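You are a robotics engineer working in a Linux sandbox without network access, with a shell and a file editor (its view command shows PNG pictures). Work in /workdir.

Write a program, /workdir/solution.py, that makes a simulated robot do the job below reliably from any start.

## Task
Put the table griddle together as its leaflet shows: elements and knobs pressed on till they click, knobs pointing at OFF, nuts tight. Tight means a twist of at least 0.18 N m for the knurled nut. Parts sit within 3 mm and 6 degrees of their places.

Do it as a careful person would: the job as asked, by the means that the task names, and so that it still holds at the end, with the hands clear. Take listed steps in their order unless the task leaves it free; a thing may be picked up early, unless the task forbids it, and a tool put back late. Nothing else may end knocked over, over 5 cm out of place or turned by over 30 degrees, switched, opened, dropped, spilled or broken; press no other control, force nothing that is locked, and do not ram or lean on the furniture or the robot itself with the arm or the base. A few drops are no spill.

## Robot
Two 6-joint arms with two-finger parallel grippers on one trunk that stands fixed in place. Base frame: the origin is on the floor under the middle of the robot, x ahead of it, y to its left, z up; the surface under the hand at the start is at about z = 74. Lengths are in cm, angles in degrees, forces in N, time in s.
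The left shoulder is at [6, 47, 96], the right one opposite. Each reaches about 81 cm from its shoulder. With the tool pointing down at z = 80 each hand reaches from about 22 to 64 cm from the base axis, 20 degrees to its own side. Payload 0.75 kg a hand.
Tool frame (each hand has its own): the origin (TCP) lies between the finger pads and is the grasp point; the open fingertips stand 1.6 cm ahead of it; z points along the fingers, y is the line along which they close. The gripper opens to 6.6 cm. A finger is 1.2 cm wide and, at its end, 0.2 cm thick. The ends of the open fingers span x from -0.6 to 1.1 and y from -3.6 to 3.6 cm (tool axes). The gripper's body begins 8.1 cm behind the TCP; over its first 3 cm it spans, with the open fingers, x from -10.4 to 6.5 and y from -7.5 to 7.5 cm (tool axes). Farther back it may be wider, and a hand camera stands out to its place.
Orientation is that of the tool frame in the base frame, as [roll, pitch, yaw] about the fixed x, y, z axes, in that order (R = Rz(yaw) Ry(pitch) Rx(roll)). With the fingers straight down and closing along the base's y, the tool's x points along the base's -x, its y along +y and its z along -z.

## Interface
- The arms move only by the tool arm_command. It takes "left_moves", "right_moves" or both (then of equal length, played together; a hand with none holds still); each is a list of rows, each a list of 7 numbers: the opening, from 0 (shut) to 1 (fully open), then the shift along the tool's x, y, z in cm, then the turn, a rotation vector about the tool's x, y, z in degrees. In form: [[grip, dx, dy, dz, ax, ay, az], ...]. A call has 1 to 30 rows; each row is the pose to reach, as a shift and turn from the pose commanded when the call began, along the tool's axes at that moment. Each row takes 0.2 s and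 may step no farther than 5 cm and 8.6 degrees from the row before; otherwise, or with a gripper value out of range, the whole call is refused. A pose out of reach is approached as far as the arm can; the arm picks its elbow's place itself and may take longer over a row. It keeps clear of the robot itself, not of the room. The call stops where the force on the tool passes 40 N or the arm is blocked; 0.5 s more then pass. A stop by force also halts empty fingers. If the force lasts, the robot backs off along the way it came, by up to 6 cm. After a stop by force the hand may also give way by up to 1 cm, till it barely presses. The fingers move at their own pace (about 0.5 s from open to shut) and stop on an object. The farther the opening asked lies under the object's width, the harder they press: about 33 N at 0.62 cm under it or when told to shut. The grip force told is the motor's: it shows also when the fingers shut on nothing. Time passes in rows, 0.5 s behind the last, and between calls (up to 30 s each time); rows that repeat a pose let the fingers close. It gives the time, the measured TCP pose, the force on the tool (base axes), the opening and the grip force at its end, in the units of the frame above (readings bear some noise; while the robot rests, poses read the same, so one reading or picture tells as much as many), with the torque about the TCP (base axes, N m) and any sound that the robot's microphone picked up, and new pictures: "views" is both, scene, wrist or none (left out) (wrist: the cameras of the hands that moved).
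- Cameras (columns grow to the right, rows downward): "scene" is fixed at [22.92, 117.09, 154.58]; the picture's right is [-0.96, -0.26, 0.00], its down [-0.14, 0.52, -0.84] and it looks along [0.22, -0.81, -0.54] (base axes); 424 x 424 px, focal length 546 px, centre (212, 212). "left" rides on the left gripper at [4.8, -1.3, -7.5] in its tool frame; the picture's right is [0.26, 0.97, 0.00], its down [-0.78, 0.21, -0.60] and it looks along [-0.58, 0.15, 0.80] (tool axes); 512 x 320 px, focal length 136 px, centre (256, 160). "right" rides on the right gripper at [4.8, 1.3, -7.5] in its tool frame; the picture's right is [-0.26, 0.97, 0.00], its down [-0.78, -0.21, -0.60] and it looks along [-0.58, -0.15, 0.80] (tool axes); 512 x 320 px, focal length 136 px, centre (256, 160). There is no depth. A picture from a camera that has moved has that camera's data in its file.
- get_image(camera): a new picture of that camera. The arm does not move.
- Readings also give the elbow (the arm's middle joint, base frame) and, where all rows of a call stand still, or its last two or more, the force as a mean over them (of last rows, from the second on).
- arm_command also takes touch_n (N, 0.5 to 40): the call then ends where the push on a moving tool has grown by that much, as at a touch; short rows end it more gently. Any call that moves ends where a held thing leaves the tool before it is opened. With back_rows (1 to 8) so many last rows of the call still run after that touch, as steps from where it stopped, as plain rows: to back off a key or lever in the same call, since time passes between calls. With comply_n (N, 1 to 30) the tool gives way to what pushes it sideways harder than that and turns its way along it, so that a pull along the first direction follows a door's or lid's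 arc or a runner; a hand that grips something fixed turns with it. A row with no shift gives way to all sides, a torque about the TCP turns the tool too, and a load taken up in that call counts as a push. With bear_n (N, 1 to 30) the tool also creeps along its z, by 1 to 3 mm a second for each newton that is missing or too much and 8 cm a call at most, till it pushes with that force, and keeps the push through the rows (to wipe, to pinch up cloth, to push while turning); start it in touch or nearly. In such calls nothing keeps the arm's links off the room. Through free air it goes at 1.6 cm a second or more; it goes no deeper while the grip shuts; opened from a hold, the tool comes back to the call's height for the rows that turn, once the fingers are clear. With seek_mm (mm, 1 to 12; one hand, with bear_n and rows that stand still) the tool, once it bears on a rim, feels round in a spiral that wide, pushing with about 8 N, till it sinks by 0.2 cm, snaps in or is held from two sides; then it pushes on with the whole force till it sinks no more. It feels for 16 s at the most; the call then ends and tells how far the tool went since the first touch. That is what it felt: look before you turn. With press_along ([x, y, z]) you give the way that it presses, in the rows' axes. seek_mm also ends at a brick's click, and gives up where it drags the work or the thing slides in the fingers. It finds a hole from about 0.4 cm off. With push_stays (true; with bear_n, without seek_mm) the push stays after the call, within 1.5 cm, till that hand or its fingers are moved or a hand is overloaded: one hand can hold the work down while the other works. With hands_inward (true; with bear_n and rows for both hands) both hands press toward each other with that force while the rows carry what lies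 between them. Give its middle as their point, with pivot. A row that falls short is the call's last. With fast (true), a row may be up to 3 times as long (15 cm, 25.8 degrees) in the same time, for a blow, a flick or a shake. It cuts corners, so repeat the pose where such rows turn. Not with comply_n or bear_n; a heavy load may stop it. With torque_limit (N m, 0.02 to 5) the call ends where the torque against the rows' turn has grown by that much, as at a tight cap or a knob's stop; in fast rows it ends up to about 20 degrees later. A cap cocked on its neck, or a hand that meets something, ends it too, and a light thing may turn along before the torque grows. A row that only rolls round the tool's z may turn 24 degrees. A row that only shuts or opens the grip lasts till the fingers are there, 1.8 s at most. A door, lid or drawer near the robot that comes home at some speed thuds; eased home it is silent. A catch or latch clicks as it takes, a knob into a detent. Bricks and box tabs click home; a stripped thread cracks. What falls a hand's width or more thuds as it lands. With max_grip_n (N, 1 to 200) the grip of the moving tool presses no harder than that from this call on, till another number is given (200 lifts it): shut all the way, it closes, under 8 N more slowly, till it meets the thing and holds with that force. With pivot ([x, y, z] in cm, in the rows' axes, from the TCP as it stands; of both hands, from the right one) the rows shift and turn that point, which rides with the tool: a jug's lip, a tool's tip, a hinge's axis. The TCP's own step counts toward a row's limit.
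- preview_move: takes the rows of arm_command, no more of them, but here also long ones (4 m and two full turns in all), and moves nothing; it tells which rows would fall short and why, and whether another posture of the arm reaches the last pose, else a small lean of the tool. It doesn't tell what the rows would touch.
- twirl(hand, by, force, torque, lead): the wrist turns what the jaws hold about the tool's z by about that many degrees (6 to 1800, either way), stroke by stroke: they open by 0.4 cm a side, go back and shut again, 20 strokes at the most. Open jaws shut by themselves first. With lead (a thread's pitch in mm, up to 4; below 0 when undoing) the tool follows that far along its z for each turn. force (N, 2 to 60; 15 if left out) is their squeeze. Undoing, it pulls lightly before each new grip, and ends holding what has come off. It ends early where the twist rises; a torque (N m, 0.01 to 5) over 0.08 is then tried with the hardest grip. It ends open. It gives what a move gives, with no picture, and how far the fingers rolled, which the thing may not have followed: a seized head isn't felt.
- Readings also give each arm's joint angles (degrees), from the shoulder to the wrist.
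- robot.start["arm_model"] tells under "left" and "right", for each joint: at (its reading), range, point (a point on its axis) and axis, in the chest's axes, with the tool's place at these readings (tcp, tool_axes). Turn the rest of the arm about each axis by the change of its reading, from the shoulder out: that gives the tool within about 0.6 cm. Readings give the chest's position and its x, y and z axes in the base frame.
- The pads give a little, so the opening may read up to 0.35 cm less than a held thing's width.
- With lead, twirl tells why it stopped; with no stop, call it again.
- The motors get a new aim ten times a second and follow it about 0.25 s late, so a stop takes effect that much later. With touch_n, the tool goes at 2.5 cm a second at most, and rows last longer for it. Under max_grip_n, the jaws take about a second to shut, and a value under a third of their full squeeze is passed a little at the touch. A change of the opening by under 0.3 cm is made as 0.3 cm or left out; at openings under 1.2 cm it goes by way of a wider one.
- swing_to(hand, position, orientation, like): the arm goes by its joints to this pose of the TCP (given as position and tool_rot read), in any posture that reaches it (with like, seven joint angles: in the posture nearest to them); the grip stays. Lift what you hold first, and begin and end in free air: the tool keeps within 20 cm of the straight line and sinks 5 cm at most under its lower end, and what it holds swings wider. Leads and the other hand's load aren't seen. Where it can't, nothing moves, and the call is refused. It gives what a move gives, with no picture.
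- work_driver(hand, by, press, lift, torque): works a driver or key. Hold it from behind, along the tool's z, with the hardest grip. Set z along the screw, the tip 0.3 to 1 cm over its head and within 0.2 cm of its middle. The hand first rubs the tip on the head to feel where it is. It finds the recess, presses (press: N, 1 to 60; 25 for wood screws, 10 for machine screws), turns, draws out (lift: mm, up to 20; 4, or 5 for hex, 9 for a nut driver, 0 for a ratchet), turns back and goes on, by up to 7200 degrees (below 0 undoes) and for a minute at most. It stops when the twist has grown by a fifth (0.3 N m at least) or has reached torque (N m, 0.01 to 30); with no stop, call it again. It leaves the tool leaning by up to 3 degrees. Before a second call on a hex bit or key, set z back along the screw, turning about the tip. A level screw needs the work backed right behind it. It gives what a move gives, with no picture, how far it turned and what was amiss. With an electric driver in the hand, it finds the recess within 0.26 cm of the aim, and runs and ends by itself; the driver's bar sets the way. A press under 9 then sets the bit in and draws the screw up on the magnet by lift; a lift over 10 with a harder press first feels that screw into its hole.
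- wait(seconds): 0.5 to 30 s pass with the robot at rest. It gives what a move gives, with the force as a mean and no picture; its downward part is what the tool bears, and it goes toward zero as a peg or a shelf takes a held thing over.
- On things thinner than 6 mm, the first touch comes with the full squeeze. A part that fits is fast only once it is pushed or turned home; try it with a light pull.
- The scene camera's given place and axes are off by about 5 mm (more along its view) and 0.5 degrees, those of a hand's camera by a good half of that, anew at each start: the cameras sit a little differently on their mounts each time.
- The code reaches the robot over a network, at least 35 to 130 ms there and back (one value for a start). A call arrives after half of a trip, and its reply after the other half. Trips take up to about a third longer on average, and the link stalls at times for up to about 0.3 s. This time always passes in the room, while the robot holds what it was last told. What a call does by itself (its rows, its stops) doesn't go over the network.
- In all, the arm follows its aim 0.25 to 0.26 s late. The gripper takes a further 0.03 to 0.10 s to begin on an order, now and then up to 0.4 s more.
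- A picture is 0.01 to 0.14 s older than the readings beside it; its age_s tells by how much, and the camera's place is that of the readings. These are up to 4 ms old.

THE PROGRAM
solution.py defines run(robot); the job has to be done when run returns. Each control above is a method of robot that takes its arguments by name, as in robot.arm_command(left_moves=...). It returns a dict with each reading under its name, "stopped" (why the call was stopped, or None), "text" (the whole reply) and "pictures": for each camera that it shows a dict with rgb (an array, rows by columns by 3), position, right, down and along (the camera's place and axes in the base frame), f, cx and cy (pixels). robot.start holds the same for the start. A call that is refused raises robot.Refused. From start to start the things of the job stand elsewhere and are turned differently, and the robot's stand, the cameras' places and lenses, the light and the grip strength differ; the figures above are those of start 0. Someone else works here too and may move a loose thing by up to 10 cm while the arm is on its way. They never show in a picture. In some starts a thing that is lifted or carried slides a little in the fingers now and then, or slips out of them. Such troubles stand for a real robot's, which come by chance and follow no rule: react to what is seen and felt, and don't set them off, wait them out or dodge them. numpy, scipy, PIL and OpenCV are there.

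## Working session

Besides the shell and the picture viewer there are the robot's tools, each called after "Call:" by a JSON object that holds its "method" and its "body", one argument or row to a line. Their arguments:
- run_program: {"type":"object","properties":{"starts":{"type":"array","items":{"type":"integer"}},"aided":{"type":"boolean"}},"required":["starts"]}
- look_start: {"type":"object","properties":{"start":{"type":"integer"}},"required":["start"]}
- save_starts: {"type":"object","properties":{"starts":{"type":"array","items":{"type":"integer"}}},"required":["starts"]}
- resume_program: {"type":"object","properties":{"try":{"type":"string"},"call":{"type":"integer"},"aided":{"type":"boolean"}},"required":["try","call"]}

Start 0 reads:
clock: 0.0
left_position: [32.27, 14.32, 101.06]
left_tool_rot: [179.3, -0.5, 179.8]
left_contact_force: [0.1, -0.4, -0.6]
left_moment: [0.03, 0.02, 0.0]
left_grip_width: 6.59
left_gripper_force: 0.0
left_joint angles: [51.2, 12.6, 0.0, 83.0, 0.0, 85.3, 51.0]
left_elbow: [13.8, 37.39, 124.01]
right_position: [27.49, -8.57, 96.97]
right_tool_rot: [-179.2, -0.4, -179.7]
right_contact_force: [0.0, -0.6, -0.2]
right_moment: [-0.03, 0.06, 0.02]
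right_grip_width: 6.59
right_gripper_force: 0.0
right_joint angles: [60.8, 17.9, 0.0, 83.1, 0.0, 79.9, 60.4]
right_elbow: [13.3, -34.0, 122.71]
chest position: [-0.0, -0.01, 96.01]
chest axes: [[1.0, 0.0, 0.0], [0.0, 1.0, 0.0], [0.0, 0.0, 1.0]]
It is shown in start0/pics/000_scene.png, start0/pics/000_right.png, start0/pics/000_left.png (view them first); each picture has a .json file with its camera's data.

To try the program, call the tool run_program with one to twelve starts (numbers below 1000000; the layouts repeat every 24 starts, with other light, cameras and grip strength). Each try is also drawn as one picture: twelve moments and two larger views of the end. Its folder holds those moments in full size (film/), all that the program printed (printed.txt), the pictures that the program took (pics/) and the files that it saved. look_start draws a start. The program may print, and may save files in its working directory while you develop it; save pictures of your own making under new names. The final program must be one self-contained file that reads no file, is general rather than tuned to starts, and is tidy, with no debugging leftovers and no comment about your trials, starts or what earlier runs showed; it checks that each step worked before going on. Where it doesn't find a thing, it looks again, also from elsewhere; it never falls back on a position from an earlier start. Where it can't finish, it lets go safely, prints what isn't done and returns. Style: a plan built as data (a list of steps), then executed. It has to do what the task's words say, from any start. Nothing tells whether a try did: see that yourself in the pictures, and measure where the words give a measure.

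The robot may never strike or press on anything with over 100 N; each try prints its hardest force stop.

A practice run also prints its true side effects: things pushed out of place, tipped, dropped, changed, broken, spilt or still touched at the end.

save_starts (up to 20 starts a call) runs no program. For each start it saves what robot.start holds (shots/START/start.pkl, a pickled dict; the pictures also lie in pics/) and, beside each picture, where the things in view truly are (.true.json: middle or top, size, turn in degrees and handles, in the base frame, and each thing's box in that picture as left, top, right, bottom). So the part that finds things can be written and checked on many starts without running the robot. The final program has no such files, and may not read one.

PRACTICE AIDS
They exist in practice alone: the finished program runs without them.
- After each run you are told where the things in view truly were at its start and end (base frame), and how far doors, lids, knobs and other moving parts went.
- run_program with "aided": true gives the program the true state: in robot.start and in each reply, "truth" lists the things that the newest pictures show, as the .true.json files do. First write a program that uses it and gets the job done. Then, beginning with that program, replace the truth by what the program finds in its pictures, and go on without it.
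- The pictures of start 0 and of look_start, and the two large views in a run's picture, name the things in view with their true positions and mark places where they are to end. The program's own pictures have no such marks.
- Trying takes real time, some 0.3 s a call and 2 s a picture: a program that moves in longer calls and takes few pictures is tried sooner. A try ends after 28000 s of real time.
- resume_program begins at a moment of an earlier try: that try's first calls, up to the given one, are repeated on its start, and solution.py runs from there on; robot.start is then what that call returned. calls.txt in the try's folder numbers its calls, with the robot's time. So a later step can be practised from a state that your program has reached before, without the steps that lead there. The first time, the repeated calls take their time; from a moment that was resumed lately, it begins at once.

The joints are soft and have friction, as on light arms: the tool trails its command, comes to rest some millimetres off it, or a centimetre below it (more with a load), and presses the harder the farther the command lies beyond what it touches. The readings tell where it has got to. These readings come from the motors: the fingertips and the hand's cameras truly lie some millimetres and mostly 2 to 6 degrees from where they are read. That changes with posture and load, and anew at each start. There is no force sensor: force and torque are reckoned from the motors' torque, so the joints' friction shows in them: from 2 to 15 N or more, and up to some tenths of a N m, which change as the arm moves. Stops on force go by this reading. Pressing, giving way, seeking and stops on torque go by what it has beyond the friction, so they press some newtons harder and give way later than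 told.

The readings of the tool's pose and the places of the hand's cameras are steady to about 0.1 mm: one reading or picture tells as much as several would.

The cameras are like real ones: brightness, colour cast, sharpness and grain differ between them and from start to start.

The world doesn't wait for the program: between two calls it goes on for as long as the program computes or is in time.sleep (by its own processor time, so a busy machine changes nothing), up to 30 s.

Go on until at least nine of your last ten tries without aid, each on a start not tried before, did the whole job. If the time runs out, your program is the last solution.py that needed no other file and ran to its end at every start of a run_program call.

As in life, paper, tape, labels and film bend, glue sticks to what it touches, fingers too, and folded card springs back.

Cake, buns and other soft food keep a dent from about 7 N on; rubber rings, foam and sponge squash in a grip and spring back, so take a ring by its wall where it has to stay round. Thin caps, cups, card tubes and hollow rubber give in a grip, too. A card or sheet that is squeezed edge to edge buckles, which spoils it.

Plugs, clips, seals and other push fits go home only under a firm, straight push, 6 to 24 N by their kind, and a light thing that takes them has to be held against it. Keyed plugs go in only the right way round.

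```bash
cd /workdir && ls -laR . | head -50 && cat start0/pics/*.json; nproc; free -g; python3 -V
```

```text
.:
total 16
drwxr-xr-x  4 agent agent 4096 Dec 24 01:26 .
drwxr-xr-x 22 root  root  4096 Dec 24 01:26 ..
drwxr-xr-x  2 agent agent 4096 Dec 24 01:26 pics
drwxr-xr-x  3 agent agent 4096 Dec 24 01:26 start0

./pics:
total 8
drwxr-xr-x 2 agent agent 4096 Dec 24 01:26 .
drwxr-xr-x 4 agent agent 4096 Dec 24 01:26 ..

./start0:
total 12
drwxr-xr-x 3 agent agent 4096 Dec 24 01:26 .
drwxr-xr-x 4 agent agent 4096 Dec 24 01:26 ..
drwxr-xr-x 2 agent agent 4096 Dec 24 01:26 pics

./start0/pics:
total 796
drwxr-xr-x 2 agent agent   4096 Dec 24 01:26 .
drwxr-xr-x 3 agent agent   4096 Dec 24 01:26 ..
-rw-r--r-- 1 agent agent    195 Jan  1  1970 000_left.json
-rw-r--r-- 1 agent agent 262296 Jan  1  1970 000_left.png
-rw-r--r-- 1 agent agent    198 Jan  1  1970 000_right.json
-rw-r--r-- 1 agent agent 228143 Jan  1  1970 000_right.png
-rw-r--r-- 1 agent agent    197 Jan  1  1970 000_scene.json
-rw-r--r-- 1 agent agent 298997 Jan  1  1970 000_scene.png
{"position": [27.54, 12.97, 108.55], "right": [-0.2526, 0.9675, 0.012], "down": [0.7821, 0.1968, 0.5912], "along": [0.5697, 0.1587, -0.8065], "f": 135.8, "cx": 256.0, "cy": 160.0, "age_s": 0.021}{"position": [22.76, -7.31, 104.39], "right": [0.2516, 0.9677, -0.0172], "down": [0.7813, -0.1925, 0.5937], "along": [0.5713, -0.1628, -0.8045], "f": 135.8, "cx": 256.0, "cy": 160.0, "age_s": 0.029}{"position": [22.92, 117.09, 154.58], "right": [-0.965, -0.2622, 0.0], "down": [-0.1425, 0.5244, -0.8395], "along": [0.2201, -0.8101, -0.5434], "f": 546.3, "cx": 212.0, "cy": 212.0, "age_s": 0.024}2
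               total        used        free      shared  buff/cache   available
Mem:               3           0           3           0           0           3
Swap:              0           0           0
Python 3.13.15
```

View /workdir/start0/pics/000_scene.png

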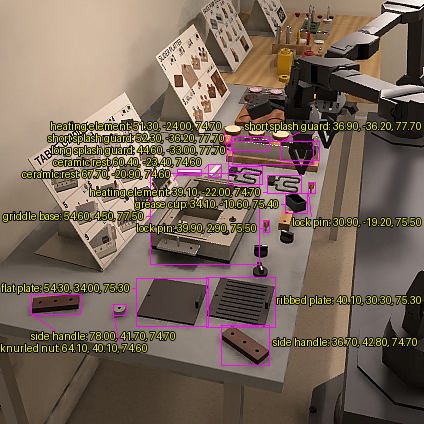

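View /workdir/start0/pics/000_right.png

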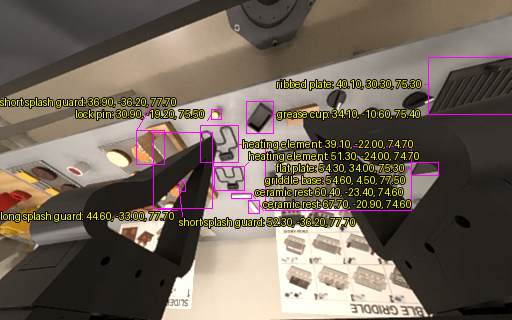

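View /workdir/start0/pics/000_left.png

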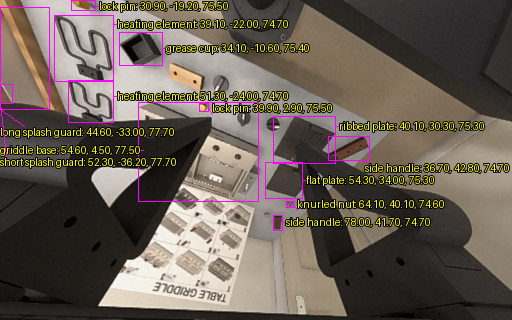

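Call:
{"method": "save_starts", "body": {
  "starts": [0,1,2,3,4,5,6,7,8,9,10,11,12,13,14,15,16,17,18,19]
}}

```text
shots/0: start.pkl, pics/000_scene.true.json, pics/000_right.true.json, pics/000_left.true.json
shots/1: start.pkl, pics/000_scene.true.json, pics/000_right.true.json, pics/000_left.true.json
shots/2: start.pkl, pics/000_scene.true.json, pics/000_right.true.json, pics/000_left.true.json
shots/3: start.pkl, pics/000_scene.true.json, pics/000_right.true.json, pics/000_left.true.json
shots/4: start.pkl, pics/000_scene.true.json, pics/000_right.true.json, pics/000_left.true.json
shots/5: start.pkl, pics/000_scene.true.json, pics/000_right.true.json, pics/000_left.true.json
shots/6: start.pkl, pics/000_scene.true.json, pics/000_right.true.json, pics/000_left.true.json
shots/7: start.pkl, pics/000_scene.true.json, pics/000_right.true.json, pics/000_left.true.json
shots/8: start.pkl, pics/000_scene.true.json, pics/000_right.true.json, pics/000_left.true.json
shots/9: start.pkl, pics/000_scene.true.json, pics/000_right.true.json, pics/000_left.true.json
shots/10: start.pkl, pics/000_scene.true.json, pics/000_right.true.json, pics/000_left.true.json
shots/11: start.pkl, pics/000_scene.true.json, pics/000_right.true.json, pics/000_left.true.json
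shots/12: start.pkl, pics/000_scene.true.json, pics/000_right.true.json, pics/000_left.true.json
shots/13: start.pkl, pics/000_scene.true.json, pics/000_right.true.json, pics/000_left.true.json
shots/14: start.pkl, pics/000_scene.true.json, pics/000_right.true.json, pics/000_left.true.json
shots/15: start.pkl, pics/000_scene.true.json, pics/000_right.true.json, pics/000_left.true.json
shots/16: start.pkl, pics/000_scene.true.json, pics/000_right.true.json, pics/000_left.true.json
shots/17: start.pkl, pics/000_scene.true.json, pics/000_right.true.json, pics/000_left.true.json
shots/18: start.pkl, pics/000_scene.true.json, pics/000_right.true.json, pics/000_left.true.json
shots/19: start.pkl, pics/000_scene.true.json, pics/000_right.true.json, pics/000_left.true.json
```

Call:
{"method": "save_starts", "body": {
  "starts": [20,21,22,23]
}}

```text
shots/20: start.pkl, pics/000_scene.true.json, pics/000_right.true.json, pics/000_left.true.json
shots/21: start.pkl, pics/000_scene.true.json, pics/000_right.true.json, pics/000_left.true.json
shots/22: start.pkl, pics/000_scene.true.json, pics/000_right.true.json, pics/000_left.true.json
shots/23: start.pkl, pics/000_scene.true.json, pics/000_right.true.json, pics/000_left.true.json
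```

```bash
cd /workdir && ls shots/0 shots/0/pics && cat shots/0/pics/000_scene.true.json; python3 -c "
import pickle
d=pickle.load(open('shots/0/start.pkl','rb'))
for k,v in d.items():
    if k!='pictures': print(k,':',v)
    else:
        for c,p in v.items(): print(c,{a:(b if a!='rgb' else b.shape) for a,b in p.items()})
"; pip list 2>/dev/null
```

```text
shots/0:
pics
start.pkl

shots/0/pics:
000_left.json
000_left.png
000_left.true.json
000_right.json
000_right.png
000_right.true.json
000_scene.json
000_scene.png
000_scene.true.json
{"time_s": 0.0, "things": [{"name": "griddle base", "centre": [54.6, 4.5, 77.5], "size": [35.2, 19.7, 7.0], "yaw": -93.0, "tilt": 0, "foot_top_z": [74.0, 81.0], "box": [150, 173, 259, 264]}, {"name": "long splash guard", "centre": [44.6, -33.0, 77.7], "size": [25.0, 0.3, 6.2], "yaw": 0.0, "tilt": 2, "foot_top_z": [74.6, 80.8], "box": [232, 141, 313, 164]}, {"name": "grease cup", "centre": [34.1, -10.6, 75.4], "size": [5.2, 3.4, 2.8], "yaw": -49.0, "tilt": 0, "foot_top_z": [74.0, 76.8], "box": [285, 193, 307, 213]}, {"name": "ceramic rest", "centre": [60.4, -23.4, 74.6], "size": [7.0, 1.4, 1.2], "yaw": -99.0, "tilt": 0, "foot_top_z": [74.0, 75.2], "box": [208, 164, 221, 177]}, {"name": "ribbed plate", "centre": [40.1, 30.3, 75.3], "size": [12.3, 12.4, 2.6], "yaw": -90.0, "tilt": 0, "foot_top_z": [74.0, 76.6], "box": [206, 277, 275, 327]}, {"name": "lock pin", "centre": [30.9, -19.2, 75.5], "size": [1.6, 1.6, 3.1], "yaw": -19.0, "tilt": 0, "foot_top_z": [74.0, 77.1], "box": [308, 182, 315, 193]}, {"name": "side handle", "centre": [36.7, 42.8, 74.7], "size": [3.4, 9.6, 1.4], "yaw": 61.0, "tilt": 0, "foot_top_z": [74.0, 75.4], "box": [221, 325, 269, 365]}, {"name": "short splash guard", "centre": [36.9, -36.2, 77.7], "size": [12.0, 0.3,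 6.2], "yaw": 0.0, "tilt": 2, "foot_top_z": [74.6, 80.8], "box": [280, 141, 319, 160]}, {"name": "ceramic rest", "centre": [67.7, -20.9, 74.6], "size": [7.0, 1.4, 1.2], "yaw": 11.0, "tilt": 0, "foot_top_z": [74.0, 75.2], "box": [177, 169, 201, 175]}, {"name": "flat plate", "centre": [54.3, 34.0, 75.3], "size": [12.3, 12.4, 2.6], "yaw": -88.0, "tilt": 0, "foot_top_z": [74.0, 76.6], "box": [136, 278, 208, 326]}, {"name": "lock pin", "centre": [39.9, 2.9, 75.5], "size": [1.6, 1.6, 3.1], "yaw": -13.0, "tilt": 0, "foot_top_z": [74.0, 77.1], "box": [263, 220, 269, 232]}, {"name": "side handle", "centre": [78.0, 41.7, 74.7], "size": [3.4, 9.6, 1.4], "yaw": 113.0, "tilt": 0, "foot_top_z": [74.0, 75.4], "box": [31, 294, 80, 314]}, {"name": "short splash guard", "centre": [52.3, -36.2, 77.7], "size": [12.0, 0.3, 6.2], "yaw": 0.0, "tilt": 2, "foot_top_z": [74.6, 80.8], "box": [231, 136, 269, 150]}, {"name": "heating element", "centre": [39.1, -22.0, 74.7], "size": [9.1, 9.5, 1.6], "yaw": -90.0, "tilt": 0, "foot_top_z": [73.9, 75.5], "box": [267, 175, 301, 193]}, {"name": "knurled nut", "centre": [64.1, 40.1, 74.6], "size": [2.6, 2.6, 1.3], "yaw": -107.0, "tilt": 0, "foot_top_z": [74.0, 75.3], "box": [113, 304, 126, 315]}, {"name": "heating element", "centre": [51.3, -24.0, 74.7], "size": [9.1, 9.5, 1.6], "yaw": -97.0, "tilt": 0, "foot_top_z": [73.9, 75.5], "box": [228, 166, 262, 184]}]}stopped : None
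text : clock: 0.0
left_position: [32.27, 14.32, 101.06]
left_tool_rot: [179.3, -0.5, 179.8]
left_contact_force: [0.1, -0.4, -0.6]
left_moment: [0.03, 0.02, 0.0]
left_grip_width: 6.59
left_gripper_force: 0.0
left_joint angles: [51.2, 12.6, 0.0, 83.0, 0.0, 85.3, 51.0]
left_elbow: [13.8, 37.39, 124.01]
right_position: [27.49, -8.57, 96.97]
right_tool_rot: [-179.2, -0.4, -179.7]
right_contact_force: [0.0, -0.6, -0.2]
right_moment: [-0.03, 0.06, 0.02]
right_grip_width: 6.59
right_gripper_force: 0.0
right_joint angles: [60.8, 17.9, 0.0, 83.1, 0.0, 79.9, 60.4]
right_elbow: [13.3, -34.0, 122.71]
chest position: [-0.0, -0.01, 96.01]
chest axes: [[1.0, 0.0, 0.0], [0.0, 1.0, 0.0], [0.0, 0.0, 1.0]]
clock : 0.0
left_position : [32.27, 14.32, 101.06]
left_tool_rot : [179.3, -0.5, 179.8]
left_contact_force : [0.1, -0.4, -0.6]
left_moment : [0.03, 0.02, 0.0]
left_grip_width : 6.59
left_gripper_force : 0.0
left_joint angles : [51.2, 12.6, 0.0, 83.0, 0.0, 85.3, 51.0]
left_elbow : [13.8, 37.39, 124.01]
right_position : [27.49, -8.57, 96.97]
right_tool_rot : [-179.2, -0.4, -179.7]
right_contact_force : [0.0, -0.6, -0.2]
right_moment : [-0.03, 0.06, 0.02]
right_grip_width : 6.59
right_gripper_force : 0.0
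right_joint angles : [60.8, 17.9, 0.0, 83.1, 0.0, 79.9, 60.4]
right_elbow : [13.3, -34.0, 122.71]
chest position : [-0.0, -0.01, 96.01]
chest axes : [[1.0, 0.0, 0.0], [0.0, 1.0, 0.0], [0.0, 0.0, 1.0]]
scene {'position': array([ 22.92, 117.09, 154.58]), 'right': array([-0.965 , -0.2622,  0.    ]), 'down': array([-0.1425,  0.5244, -0.8395]), 'along': array([ 0.2201, -0.8101, -0.5434]), 'f': 546.3, 'cx': 212.0, 'cy': 212.0, 'age_s': 0.024, 'rgb': (424, 424, 3)}
right {'position': array([ 22.76,  -7.31, 104.39]), 'right': array([ 0.2516,  0.9677, -0.0172]), 'down': array([ 0.7813, -0.1925,  0.5937]), 'along': array([ 0.5713, -0.1628, -0.8045]), 'f': 135.8, 'cx': 256.0, 'cy': 160.0, 'age_s': 0.029, 'rgb': (320, 512, 3)}
left {'position': array([ 27.54,  12.97, 108.55]), 'right': array([-0.2526,  0.9675,  0.012 ]), 'down': array([0.7821, 0.1968, 0.5912]), 'along': array([ 0.5697,  0.1587, -0.8065]), 'f': 135.8, 'cx': 256.0, 'cy': 160.0, 'age_s': 0.021, 'rgb': (320, 512, 3)}
arm_model : {'left': {'at': [51.18, 12.63, 0.0, 82.98, 0.01, 85.28, 50.98], 'range': [[-175.0, 175.0], [-104.0, 70.0], [0.0, 0.0], [2.0, 178.0], [-175.0, 175.0], [-105.0, 126.0], [-175.0, 175.0]], 'point': [[6.0, 47.0, -4.8], [6.0, 47.0, 0.0], [6.0, 47.0, 0.0], [13.76, 37.36, 27.97], [26.23, 21.85, 26.01], [32.47, 14.1, 25.04], [32.37, 14.22, 14.56]], 'axis': [[0.0, 0.0, -1.0], [0.7791, 0.6269, 0.0], [0.0, 0.0, 0.0], [0.7791, 0.6269, 0.0], [-0.6238, 0.7754, 0.0978], [0.7791, 0.6269, -0.0003], [0.01, -0.012, 0.9999]], 'slides': [False, False, False, False, False, False, False], 'tcp': [32.28, 14.34, 5.06], 'tool_axes': [[-1.0, 0.0027, 0.0092], [0.0028, 0.9999, 0.012], [-0.0092, 0.012, -0.9999]]}, 'right': {'at': [60.77, 17.92, 0.0, 83.15, 0.04, 79.85, 60.41], 'range': [[-175.0, 175.0], [-104.0, 70.0], [0.0,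 0.0], [2.0, 178.0], [-175.0, 175.0], [-105.0, 126.0], [-175.0, 175.0]], 'point': [[6.0, -47.0, -4.81], [6.0, -47.0, 0.0], [6.0, -47.0, 0.0], [13.27, -34.0, 26.71], [22.86, -16.87, 22.87], [27.65, -8.31, 20.95], [27.56, -8.45, 10.48]], 'axis': [[0.0, 0.0, 1.0], [-0.8727, 0.4883, 0.0], [0.0, 0.0, 0.0], [-0.8727, 0.4883, 0.0], [0.4792, 0.8565, -0.192], [-0.8726, 0.4884, 0.0007], [-0.0085, -0.0137, -0.9999]], 'slides': [False, False, False, False, False, False, False], 'tcp': [27.49, -8.58, 0.98], 'tool_axes': [[-1.0, -0.0053, 0.0077], [-0.0054, 0.9999, -0.0137], [-0.0077, -0.0137, -0.9999]]}}
```

View /workdir/v/a.png

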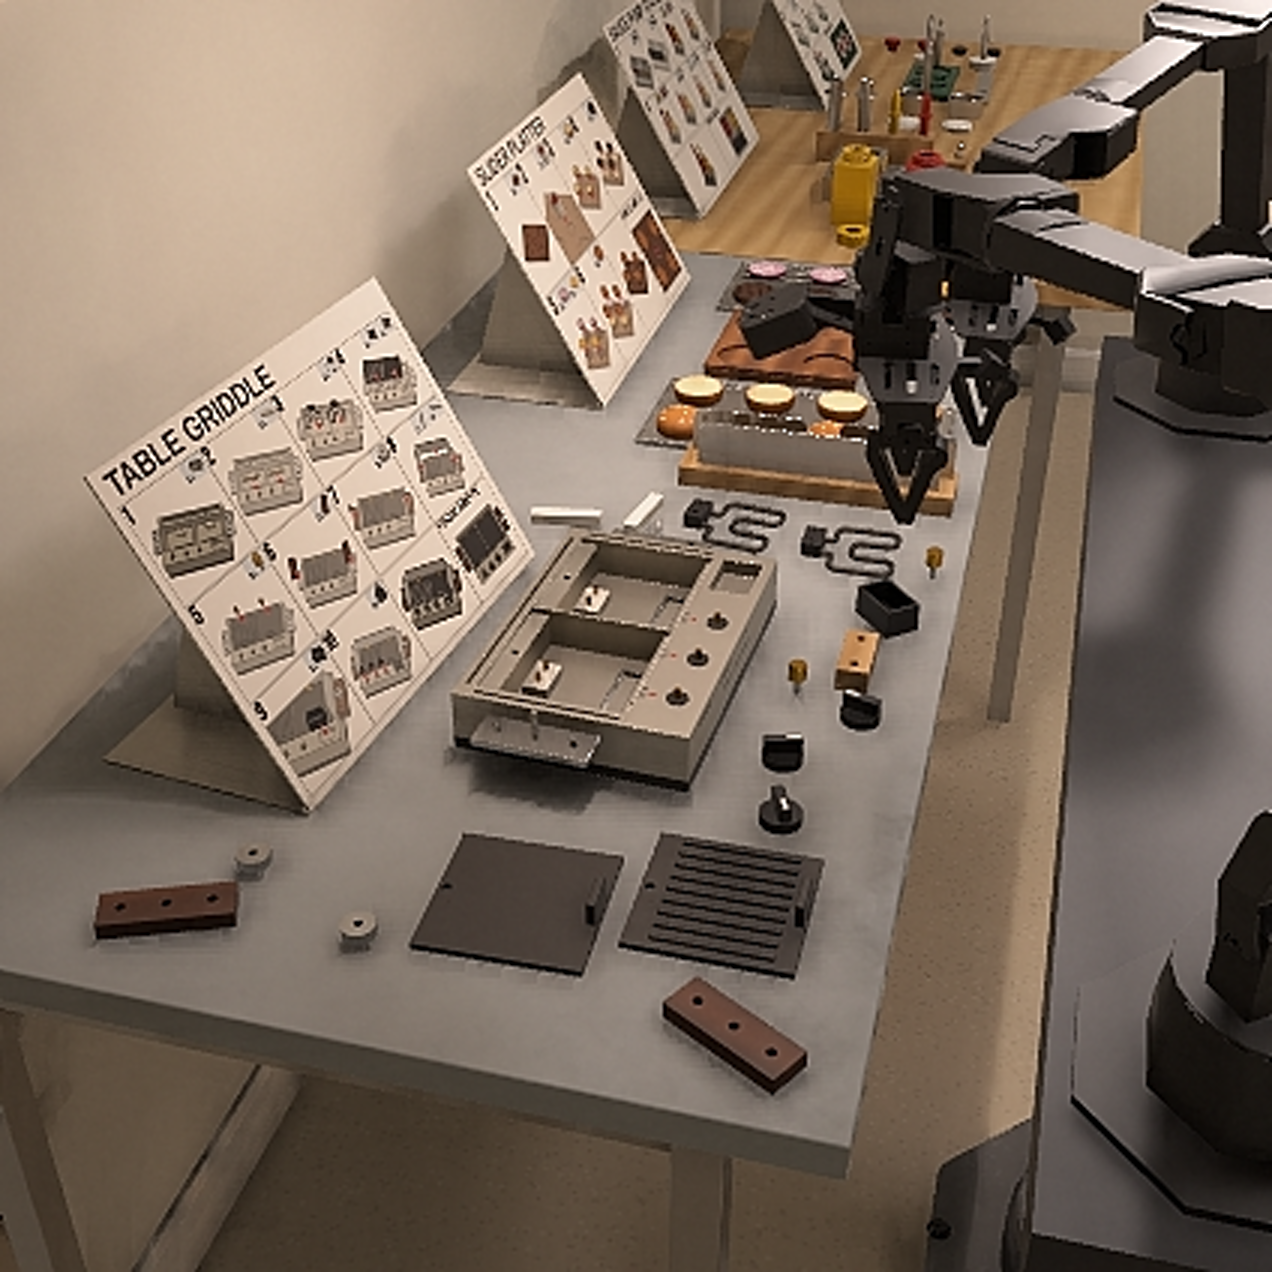

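View /workdir/v/b.png

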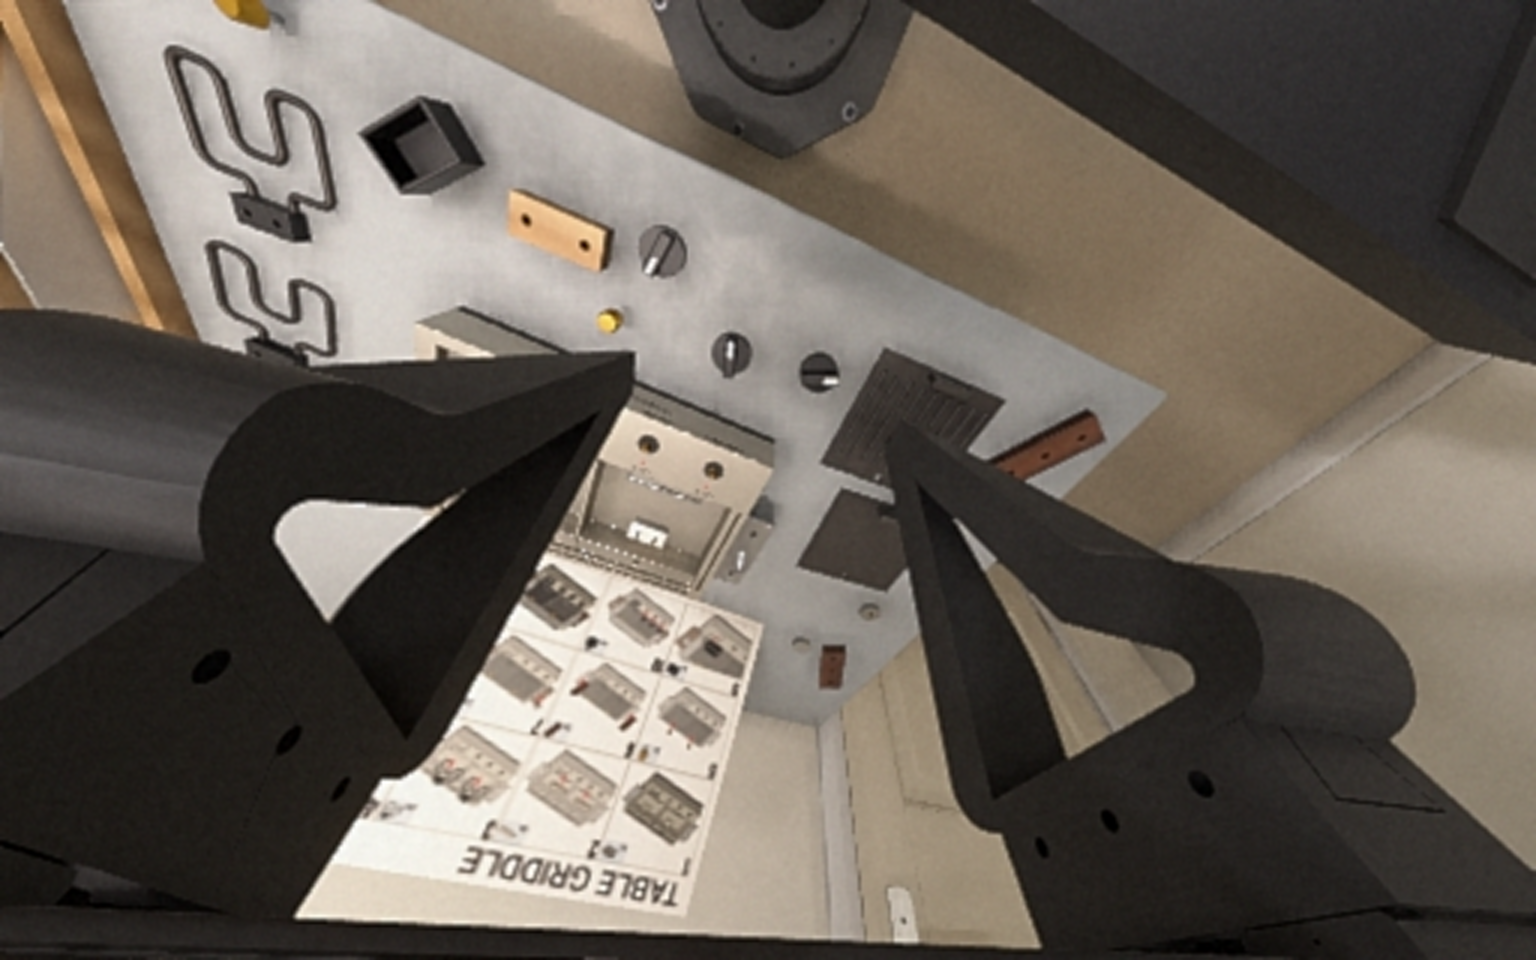

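View /workdir/v/c.png

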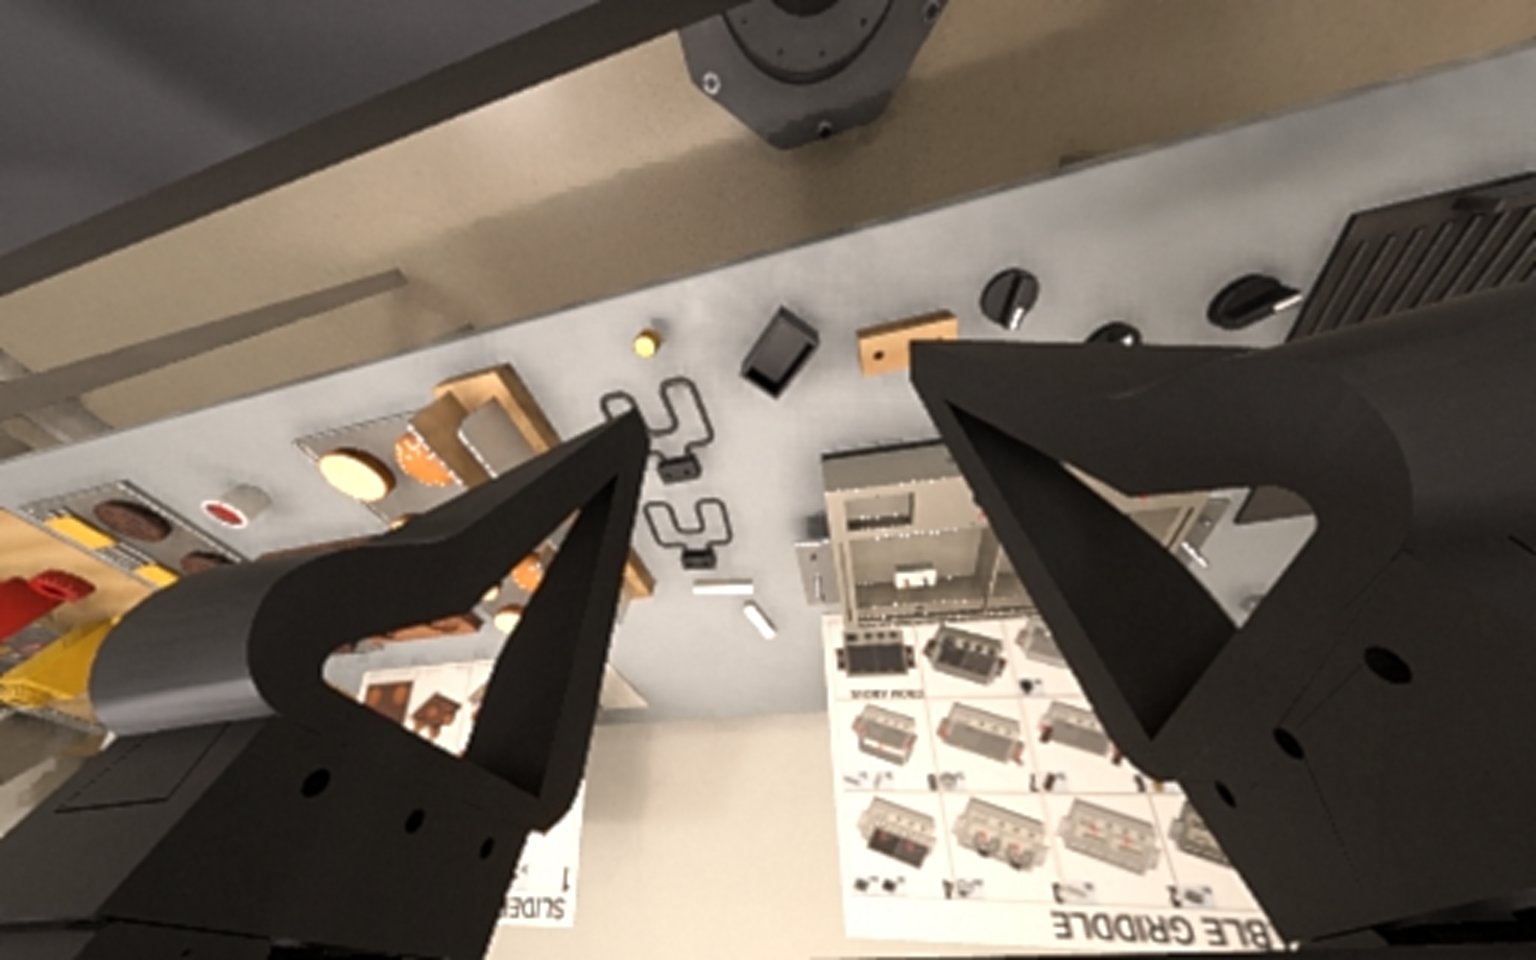

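```bash
cd /workdir && cat > mont.py <<'E'
import sys,cv2,numpy as np
# mont.py out cols scale files...
out,cols,s=sys.argv[1],int(sys.argv[2]),float(sys.argv[3])
ims=[cv2.resize(cv2.imread(f),None,fx=s,fy=s,interpolation=cv2.INTER_CUBIC) for f in sys.argv[4:]]
H=max(i.shape[0] for i in ims);W=max(i.shape[1] for i in ims)
rows=(len(ims)+cols-1)//cols
M=np.zeros((H*rows,W*cols,3),np.uint8)
for k,i in enumerate(ims):
    M[k//cols*H:k//cols*H+i.shape[0],k%cols*W:k%cols*W+i.shape[1]]=i
cv2.imwrite(out,M)
E
python3 mont.py v/a.png 3 1.4 shots/{1,2,3,4,5,6}/pics/000_scene.png
python3 - <<'E'
import json,glob,collections
for s in range(24):
    T={}
    for c in ['scene','left','right']:
        for t in json.load(open(f'/workdir/shots/{s}/pics/000_{c}.true.json'))['things']:
            T[(t['name'],tuple(t['centre']))]=t
    if s<4:
        print('---',s)
        for k,t in sorted(T.items()): print({a:b for a,b in t.items() if a!='box'})
E
```

```text
--- 0
{'name': 'ceramic rest', 'centre': [60.4, -23.4, 74.6], 'size': [7.0, 1.4, 1.2], 'yaw': -99.0, 'tilt': 0, 'foot_top_z': [74.0, 75.2]}
{'name': 'ceramic rest', 'centre': [67.7, -20.9, 74.6], 'size': [7.0, 1.4, 1.2], 'yaw': 11.0, 'tilt': 0, 'foot_top_z': [74.0, 75.2]}
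{'name': 'flat plate', 'centre': [54.3, 34.0, 75.3], 'size': [12.3, 12.4, 2.6], 'yaw': -88.0, 'tilt': 0, 'foot_top_z': [74.0, 76.6]}
{'name': 'grease cup', 'centre': [34.1, -10.6, 75.4], 'size': [5.2, 3.4, 2.8], 'yaw': -49.0, 'tilt': 0, 'foot_top_z': [74.0, 76.8]}
{'name': 'griddle base', 'centre': [54.6, 4.5, 77.5], 'size': [35.2, 19.7, 7.0], 'yaw': -93.0, 'tilt': 0, 'foot_top_z': [74.0, 81.0]}
{'name': 'heating element', 'centre': [39.1, -22.0, 74.7], 'size': [9.1, 9.5, 1.6], 'yaw': -90.0, 'tilt': 0, 'foot_top_z': [73.9, 75.5]}
{'name': 'heating element', 'centre': [51.3, -24.0, 74.7], 'size': [9.1, 9.5, 1.6], 'yaw': -97.0, 'tilt': 0, 'foot_top_z': [73.9, 75.5]}
{'name': 'knurled nut', 'centre': [64.1, 40.1, 74.6], 'size': [2.6, 2.6, 1.3], 'yaw': -107.0, 'tilt': 0, 'foot_top_z': [74.0, 75.3]}
{'name': 'lock pin', 'centre': [30.9, -19.2, 75.5], 'size': [1.6, 1.6, 3.1], 'yaw': -19.0, 'tilt': 0, 'foot_top_z': [74.0, 77.1]}
{'name': 'lock pin', 'centre': [39.9, 2.9, 75.5], 'size': [1.6, 1.6, 3.1], 'yaw': -13.0, 'tilt': 0, 'foot_top_z': [74.0, 77.1]}
{'name': 'long splash guard', 'centre': [44.6, -33.0, 77.7], 'size': [25.0, 0.3, 6.2], 'yaw': 0.0, 'tilt': 2, 'foot_top_z': [74.6, 80.8]}
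{'name': 'ribbed plate', 'centre': [40.1, 30.3, 75.3], 'size': [12.3, 12.4, 2.6], 'yaw': -90.0, 'tilt': 0, 'foot_top_z': [74.0, 76.6]}
{'name': 'short splash guard', 'centre': [36.9, -36.2, 77.7], 'size': [12.0, 0.3, 6.2], 'yaw': 0.0, 'tilt': 2, 'foot_top_z': [74.6, 80.8]}
{'name': 'short splash guard', 'centre': [52.3, -36.2, 77.7], 'size': [12.0, 0.3, 6.2], 'yaw': 0.0, 'tilt': 2, 'foot_top_z': [74.6, 80.8]}
{'name': 'side handle', 'centre': [36.7, 42.8, 74.7], 'size': [3.4, 9.6, 1.4], 'yaw': 61.0, 'tilt': 0, 'foot_top_z': [74.0, 75.4]}
{'name': 'side handle', 'centre': [78.0, 41.7, 74.7], 'size': [3.4, 9.6, 1.4], 'yaw': 113.0, 'tilt': 0, 'foot_top_z': [74.0, 75.4]}
--- 1
{'name': 'ceramic rest', 'centre': [63.3, -28.2, 74.6], 'size': [7.0, 1.4, 1.2], 'yaw': -63.0, 'tilt': 0, 'foot_top_z': [74.0, 75.2]}
{'name': 'ceramic rest', 'centre': [69.2, -37.9, 74.6], 'size': [7.0, 1.4, 1.2], 'yaw': -3.0, 'tilt': 0, 'foot_top_z': [74.0, 75.2]}
{'name': 'flat plate', 'centre': [47.9, 27.7, 75.3], 'size': [12.3, 12.4, 2.6], 'yaw': -90.0, 'tilt': 0, 'foot_top_z': [74.0, 76.6]}
{'name': 'grease cup', 'centre': [39.4, -8.8, 75.4], 'size': [5.2, 3.4, 2.8], 'yaw': 108.0, 'tilt': 0, 'foot_top_z': [74.0, 76.8]}
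{'name': 'griddle base', 'centre': [54.1, 1.5, 77.5], 'size': [35.2, 19.7, 7.0], 'yaw': 92.0, 'tilt': 0, 'foot_top_z': [74.0, 81.0]}
{'name': 'heating element', 'centre': [31.6, -27.1, 74.7], 'size': [9.1, 9.5, 1.6], 'yaw': -84.0, 'tilt': 0, 'foot_top_z': [73.9, 75.5]}
{'name': 'heating element', 'centre': [50.4, -27.8, 74.7], 'size': [9.1, 9.5, 1.6], 'yaw': -55.0, 'tilt': 0, 'foot_top_z': [73.9, 75.5]}
{'name': 'knurled nut', 'centre': [55.6, 37.9, 74.6], 'size': [2.6, 2.6, 1.3], 'yaw': -85.0, 'tilt': 0, 'foot_top_z': [74.0, 75.3]}
{'name': 'lock pin', 'centre': [28.3, 16.5, 75.5], 'size': [1.6, 1.6, 3.1], 'yaw': 101.0, 'tilt': 0, 'foot_top_z': [74.0, 77.1]}
{'name': 'lock pin', 'centre': [30.8, -18.2, 75.5], 'size': [1.6, 1.6, 3.1], 'yaw': 145.0, 'tilt': 0, 'foot_top_z': [74.0, 77.1]}
{'name': 'long splash guard', 'centre': [46.4, -37.5, 77.7], 'size': [25.0, 0.3, 6.2], 'yaw': 0.0, 'tilt': 2, 'foot_top_z': [74.6, 80.8]}
{'name': 'ribbed plate', 'centre': [33.0, 26.5, 75.3], 'size': [12.3, 12.4, 2.6], 'yaw': -94.0, 'tilt': 0, 'foot_top_z': [74.0, 76.6]}
{'name': 'short splash guard', 'centre': [38.7, -40.6, 77.7], 'size': [12.0, 0.3, 6.2], 'yaw': 0.0, 'tilt': 2, 'foot_top_z': [74.6, 80.8]}
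{'name': 'short splash guard', 'centre': [54.1, -40.7, 77.7], 'size': [12.0, 0.3, 6.2], 'yaw': 0.0, 'tilt': 2, 'foot_top_z': [74.6, 80.8]}
{'name': 'side handle', 'centre': [34.2, 37.8, 74.7], 'size': [3.4, 9.6, 1.4], 'yaw': 84.0, 'tilt': 0, 'foot_top_z': [74.0, 75.4]}
{'name': 'side handle', 'centre': [47.2, 40.6, 74.7], 'size': [3.4, 9.6, 1.4], 'yaw': -84.0, 'tilt': 0, 'foot_top_z': [74.0, 75.4]}
--- 2
{'name': 'ceramic rest', 'centre': [62.5, -24.4, 74.6], 'size': [7.0, 1.4, 1.2], 'yaw': 140.0, 'tilt': 0, 'foot_top_z': [74.0, 75.2]}
{'name': 'ceramic rest', 'centre': [75.0, -30.2, 74.6], 'size': [7.0, 1.4, 1.2], 'yaw': 141.0, 'tilt': 0, 'foot_top_z': [74.0, 75.2]}
{'name': 'flat plate', 'centre': [50.6, 27.8, 75.3], 'size': [12.3, 12.4, 2.6], 'yaw': -86.0, 'tilt': 0, 'foot_top_z': [74.0, 76.6]}
{'name': 'grease cup', 'centre': [30.2, -17.5, 75.4], 'size': [5.2, 3.4, 2.8], 'yaw': 128.0, 'tilt': 0, 'foot_top_z': [74.0, 76.8]}
{'name': 'griddle base', 'centre': [53.0, -0.5, 77.5], 'size': [35.2, 19.7, 7.0], 'yaw': -86.0, 'tilt': 0, 'foot_top_z': [74.0, 81.0]}
{'name': 'heating element', 'centre': [29.9, -27.4, 74.7], 'size': [9.1, 9.5, 1.6], 'yaw': 0.0, 'tilt': 0, 'foot_top_z': [73.9, 75.5]}
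{'name': 'heating element', 'centre': [47.3, -29.2, 74.7], 'size': [9.1, 9.5, 1.6], 'yaw': -98.0, 'tilt': 0, 'foot_top_z': [73.9, 75.5]}
{'name': 'knurled nut', 'centre': [57.8, 41.6, 74.6], 'size': [2.6, 2.6, 1.3], 'yaw': 160.0, 'tilt': 0, 'foot_top_z': [74.0, 75.3]}
{'name': 'lock pin', 'centre': [37.1, 7.8, 75.5], 'size': [1.6, 1.6, 3.1], 'yaw': 47.0, 'tilt': 0, 'foot_top_z': [74.0, 77.1]}
{'name': 'lock pin', 'centre': [37.6, -22.6, 75.5], 'size': [1.6, 1.6, 3.1], 'yaw': 143.0, 'tilt': 0, 'foot_top_z': [74.0, 77.1]}
{'name': 'long splash guard', 'centre': [44.0, -37.9, 77.7], 'size': [25.0, 0.3, 6.2], 'yaw': 1.0, 'tilt': 2, 'foot_top_z': [74.6, 80.8]}
{'name': 'ribbed plate', 'centre': [33.5, 25.6, 75.3], 'size': [12.3, 12.4, 2.6], 'yaw': -84.0, 'tilt': 0, 'foot_top_z': [74.0, 76.6]}
{'name': 'short splash guard', 'centre': [36.4, -41.3, 77.7], 'size': [12.0, 0.3, 6.2], 'yaw': 1.0, 'tilt': 2, 'foot_top_z': [74.6, 80.8]}
{'name': 'short splash guard', 'centre': [51.8, -41.0, 77.7], 'size': [12.0, 0.3, 6.2], 'yaw': 1.0, 'tilt': 2, 'foot_top_z': [74.6, 80.8]}
{'name': 'side handle', 'centre': [32.1, 39.6, 74.7], 'size': [3.4, 9.6, 1.4], 'yaw': -122.0, 'tilt': 0, 'foot_top_z': [74.0, 75.4]}
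{'name': 'side handle', 'centre': [46.5, 37.6, 74.7], 'size': [3.4, 9.6, 1.4], 'yaw': -91.0, 'tilt': 0, 'foot_top_z': [74.0, 75.4]}
--- 3
{'name': 'ceramic rest', 'centre': [64.4, -32.5, 74.6], 'size': [7.0, 1.4, 1.2], 'yaw': 17.0, 'tilt': 0, 'foot_top_z': [74.0, 75.2]}
{'name': 'ceramic rest', 'centre': [72.0, -41.3, 74.6], 'size': [7.0, 1.4, 1.2], 'yaw': 84.0, 'tilt': 0, 'foot_top_z': [74.0, 75.2]}
{'name': 'flat plate', 'centre': [53.8, 15.9, 75.3], 'size': [12.3, 12.4, 2.6], 'yaw': 180.0, 'tilt': 0, 'foot_top_z': [74.0, 76.6]}
{'name': 'grease cup', 'centre': [34.0, -26.7, 75.4], 'size': [5.2, 3.4, 2.8], 'yaw': -61.0, 'tilt': 0, 'foot_top_z': [74.0, 76.8]}
{'name': 'griddle base', 'centre': [54.7, -11.6, 77.5], 'size': [35.2, 19.7, 7.0], 'yaw': 90.0, 'tilt': 0, 'foot_top_z': [74.0, 81.0]}
{'name': 'heating element', 'centre': [32.7, -36.4, 74.7], 'size': [9.1, 9.5, 1.6], 'yaw': -90.0, 'tilt': 0, 'foot_top_z': [73.9, 75.5]}
{'name': 'heating element', 'centre': [45.5, -36.4, 74.7], 'size': [9.1, 9.5, 1.6], 'yaw': -90.0, 'tilt': 0, 'foot_top_z': [73.9, 75.5]}
{'name': 'knurled nut', 'centre': [67.6, 31.8, 74.6], 'size': [2.6, 2.6, 1.3], 'yaw': 43.0, 'tilt': 0, 'foot_top_z': [74.0, 75.3]}
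{'name': 'lock pin', 'centre': [27.1, -1.4, 75.5], 'size': [1.6, 1.6, 3.1], 'yaw': -99.0, 'tilt': 0, 'foot_top_z': [74.0, 77.1]}
{'name': 'lock pin', 'centre': [36.3, 0.6, 75.5], 'size': [1.6, 1.6, 3.1], 'yaw': -153.0, 'tilt': 0, 'foot_top_z': [74.0, 77.1]}
{'name': 'long splash guard', 'centre': [40.1, -45.5, 77.7], 'size': [25.0, 0.3, 6.2], 'yaw': -4.0, 'tilt': 2, 'foot_top_z': [74.6, 80.8]}
{'name': 'ribbed plate', 'centre': [37.8, 16.2, 75.3], 'size': [12.3, 12.4, 2.6], 'yaw': -167.0, 'tilt': 0, 'foot_top_z': [74.0, 76.6]}
{'name': 'short splash guard', 'centre': [32.2, -48.1, 77.7], 'size': [12.0, 0.3, 6.2], 'yaw': -4.0, 'tilt': 2, 'foot_top_z': [74.6, 80.8]}
{'name': 'short splash guard', 'centre': [47.5, -49.3, 77.7], 'size': [12.0, 0.3, 6.2], 'yaw': -4.0, 'tilt': 2, 'foot_top_z': [74.6, 80.8]}
{'name': 'side handle', 'centre': [36.4, 28.3, 74.7], 'size': [3.4, 9.6, 1.4], 'yaw': -94.0, 'tilt': 0, 'foot_top_z': [74.0, 75.4]}
{'name': 'side handle', 'centre': [48.4, 28.9, 74.7], 'size': [3.4, 9.6, 1.4], 'yaw': 78.0, 'tilt': 0, 'foot_top_z': [74.0, 75.4]}
```

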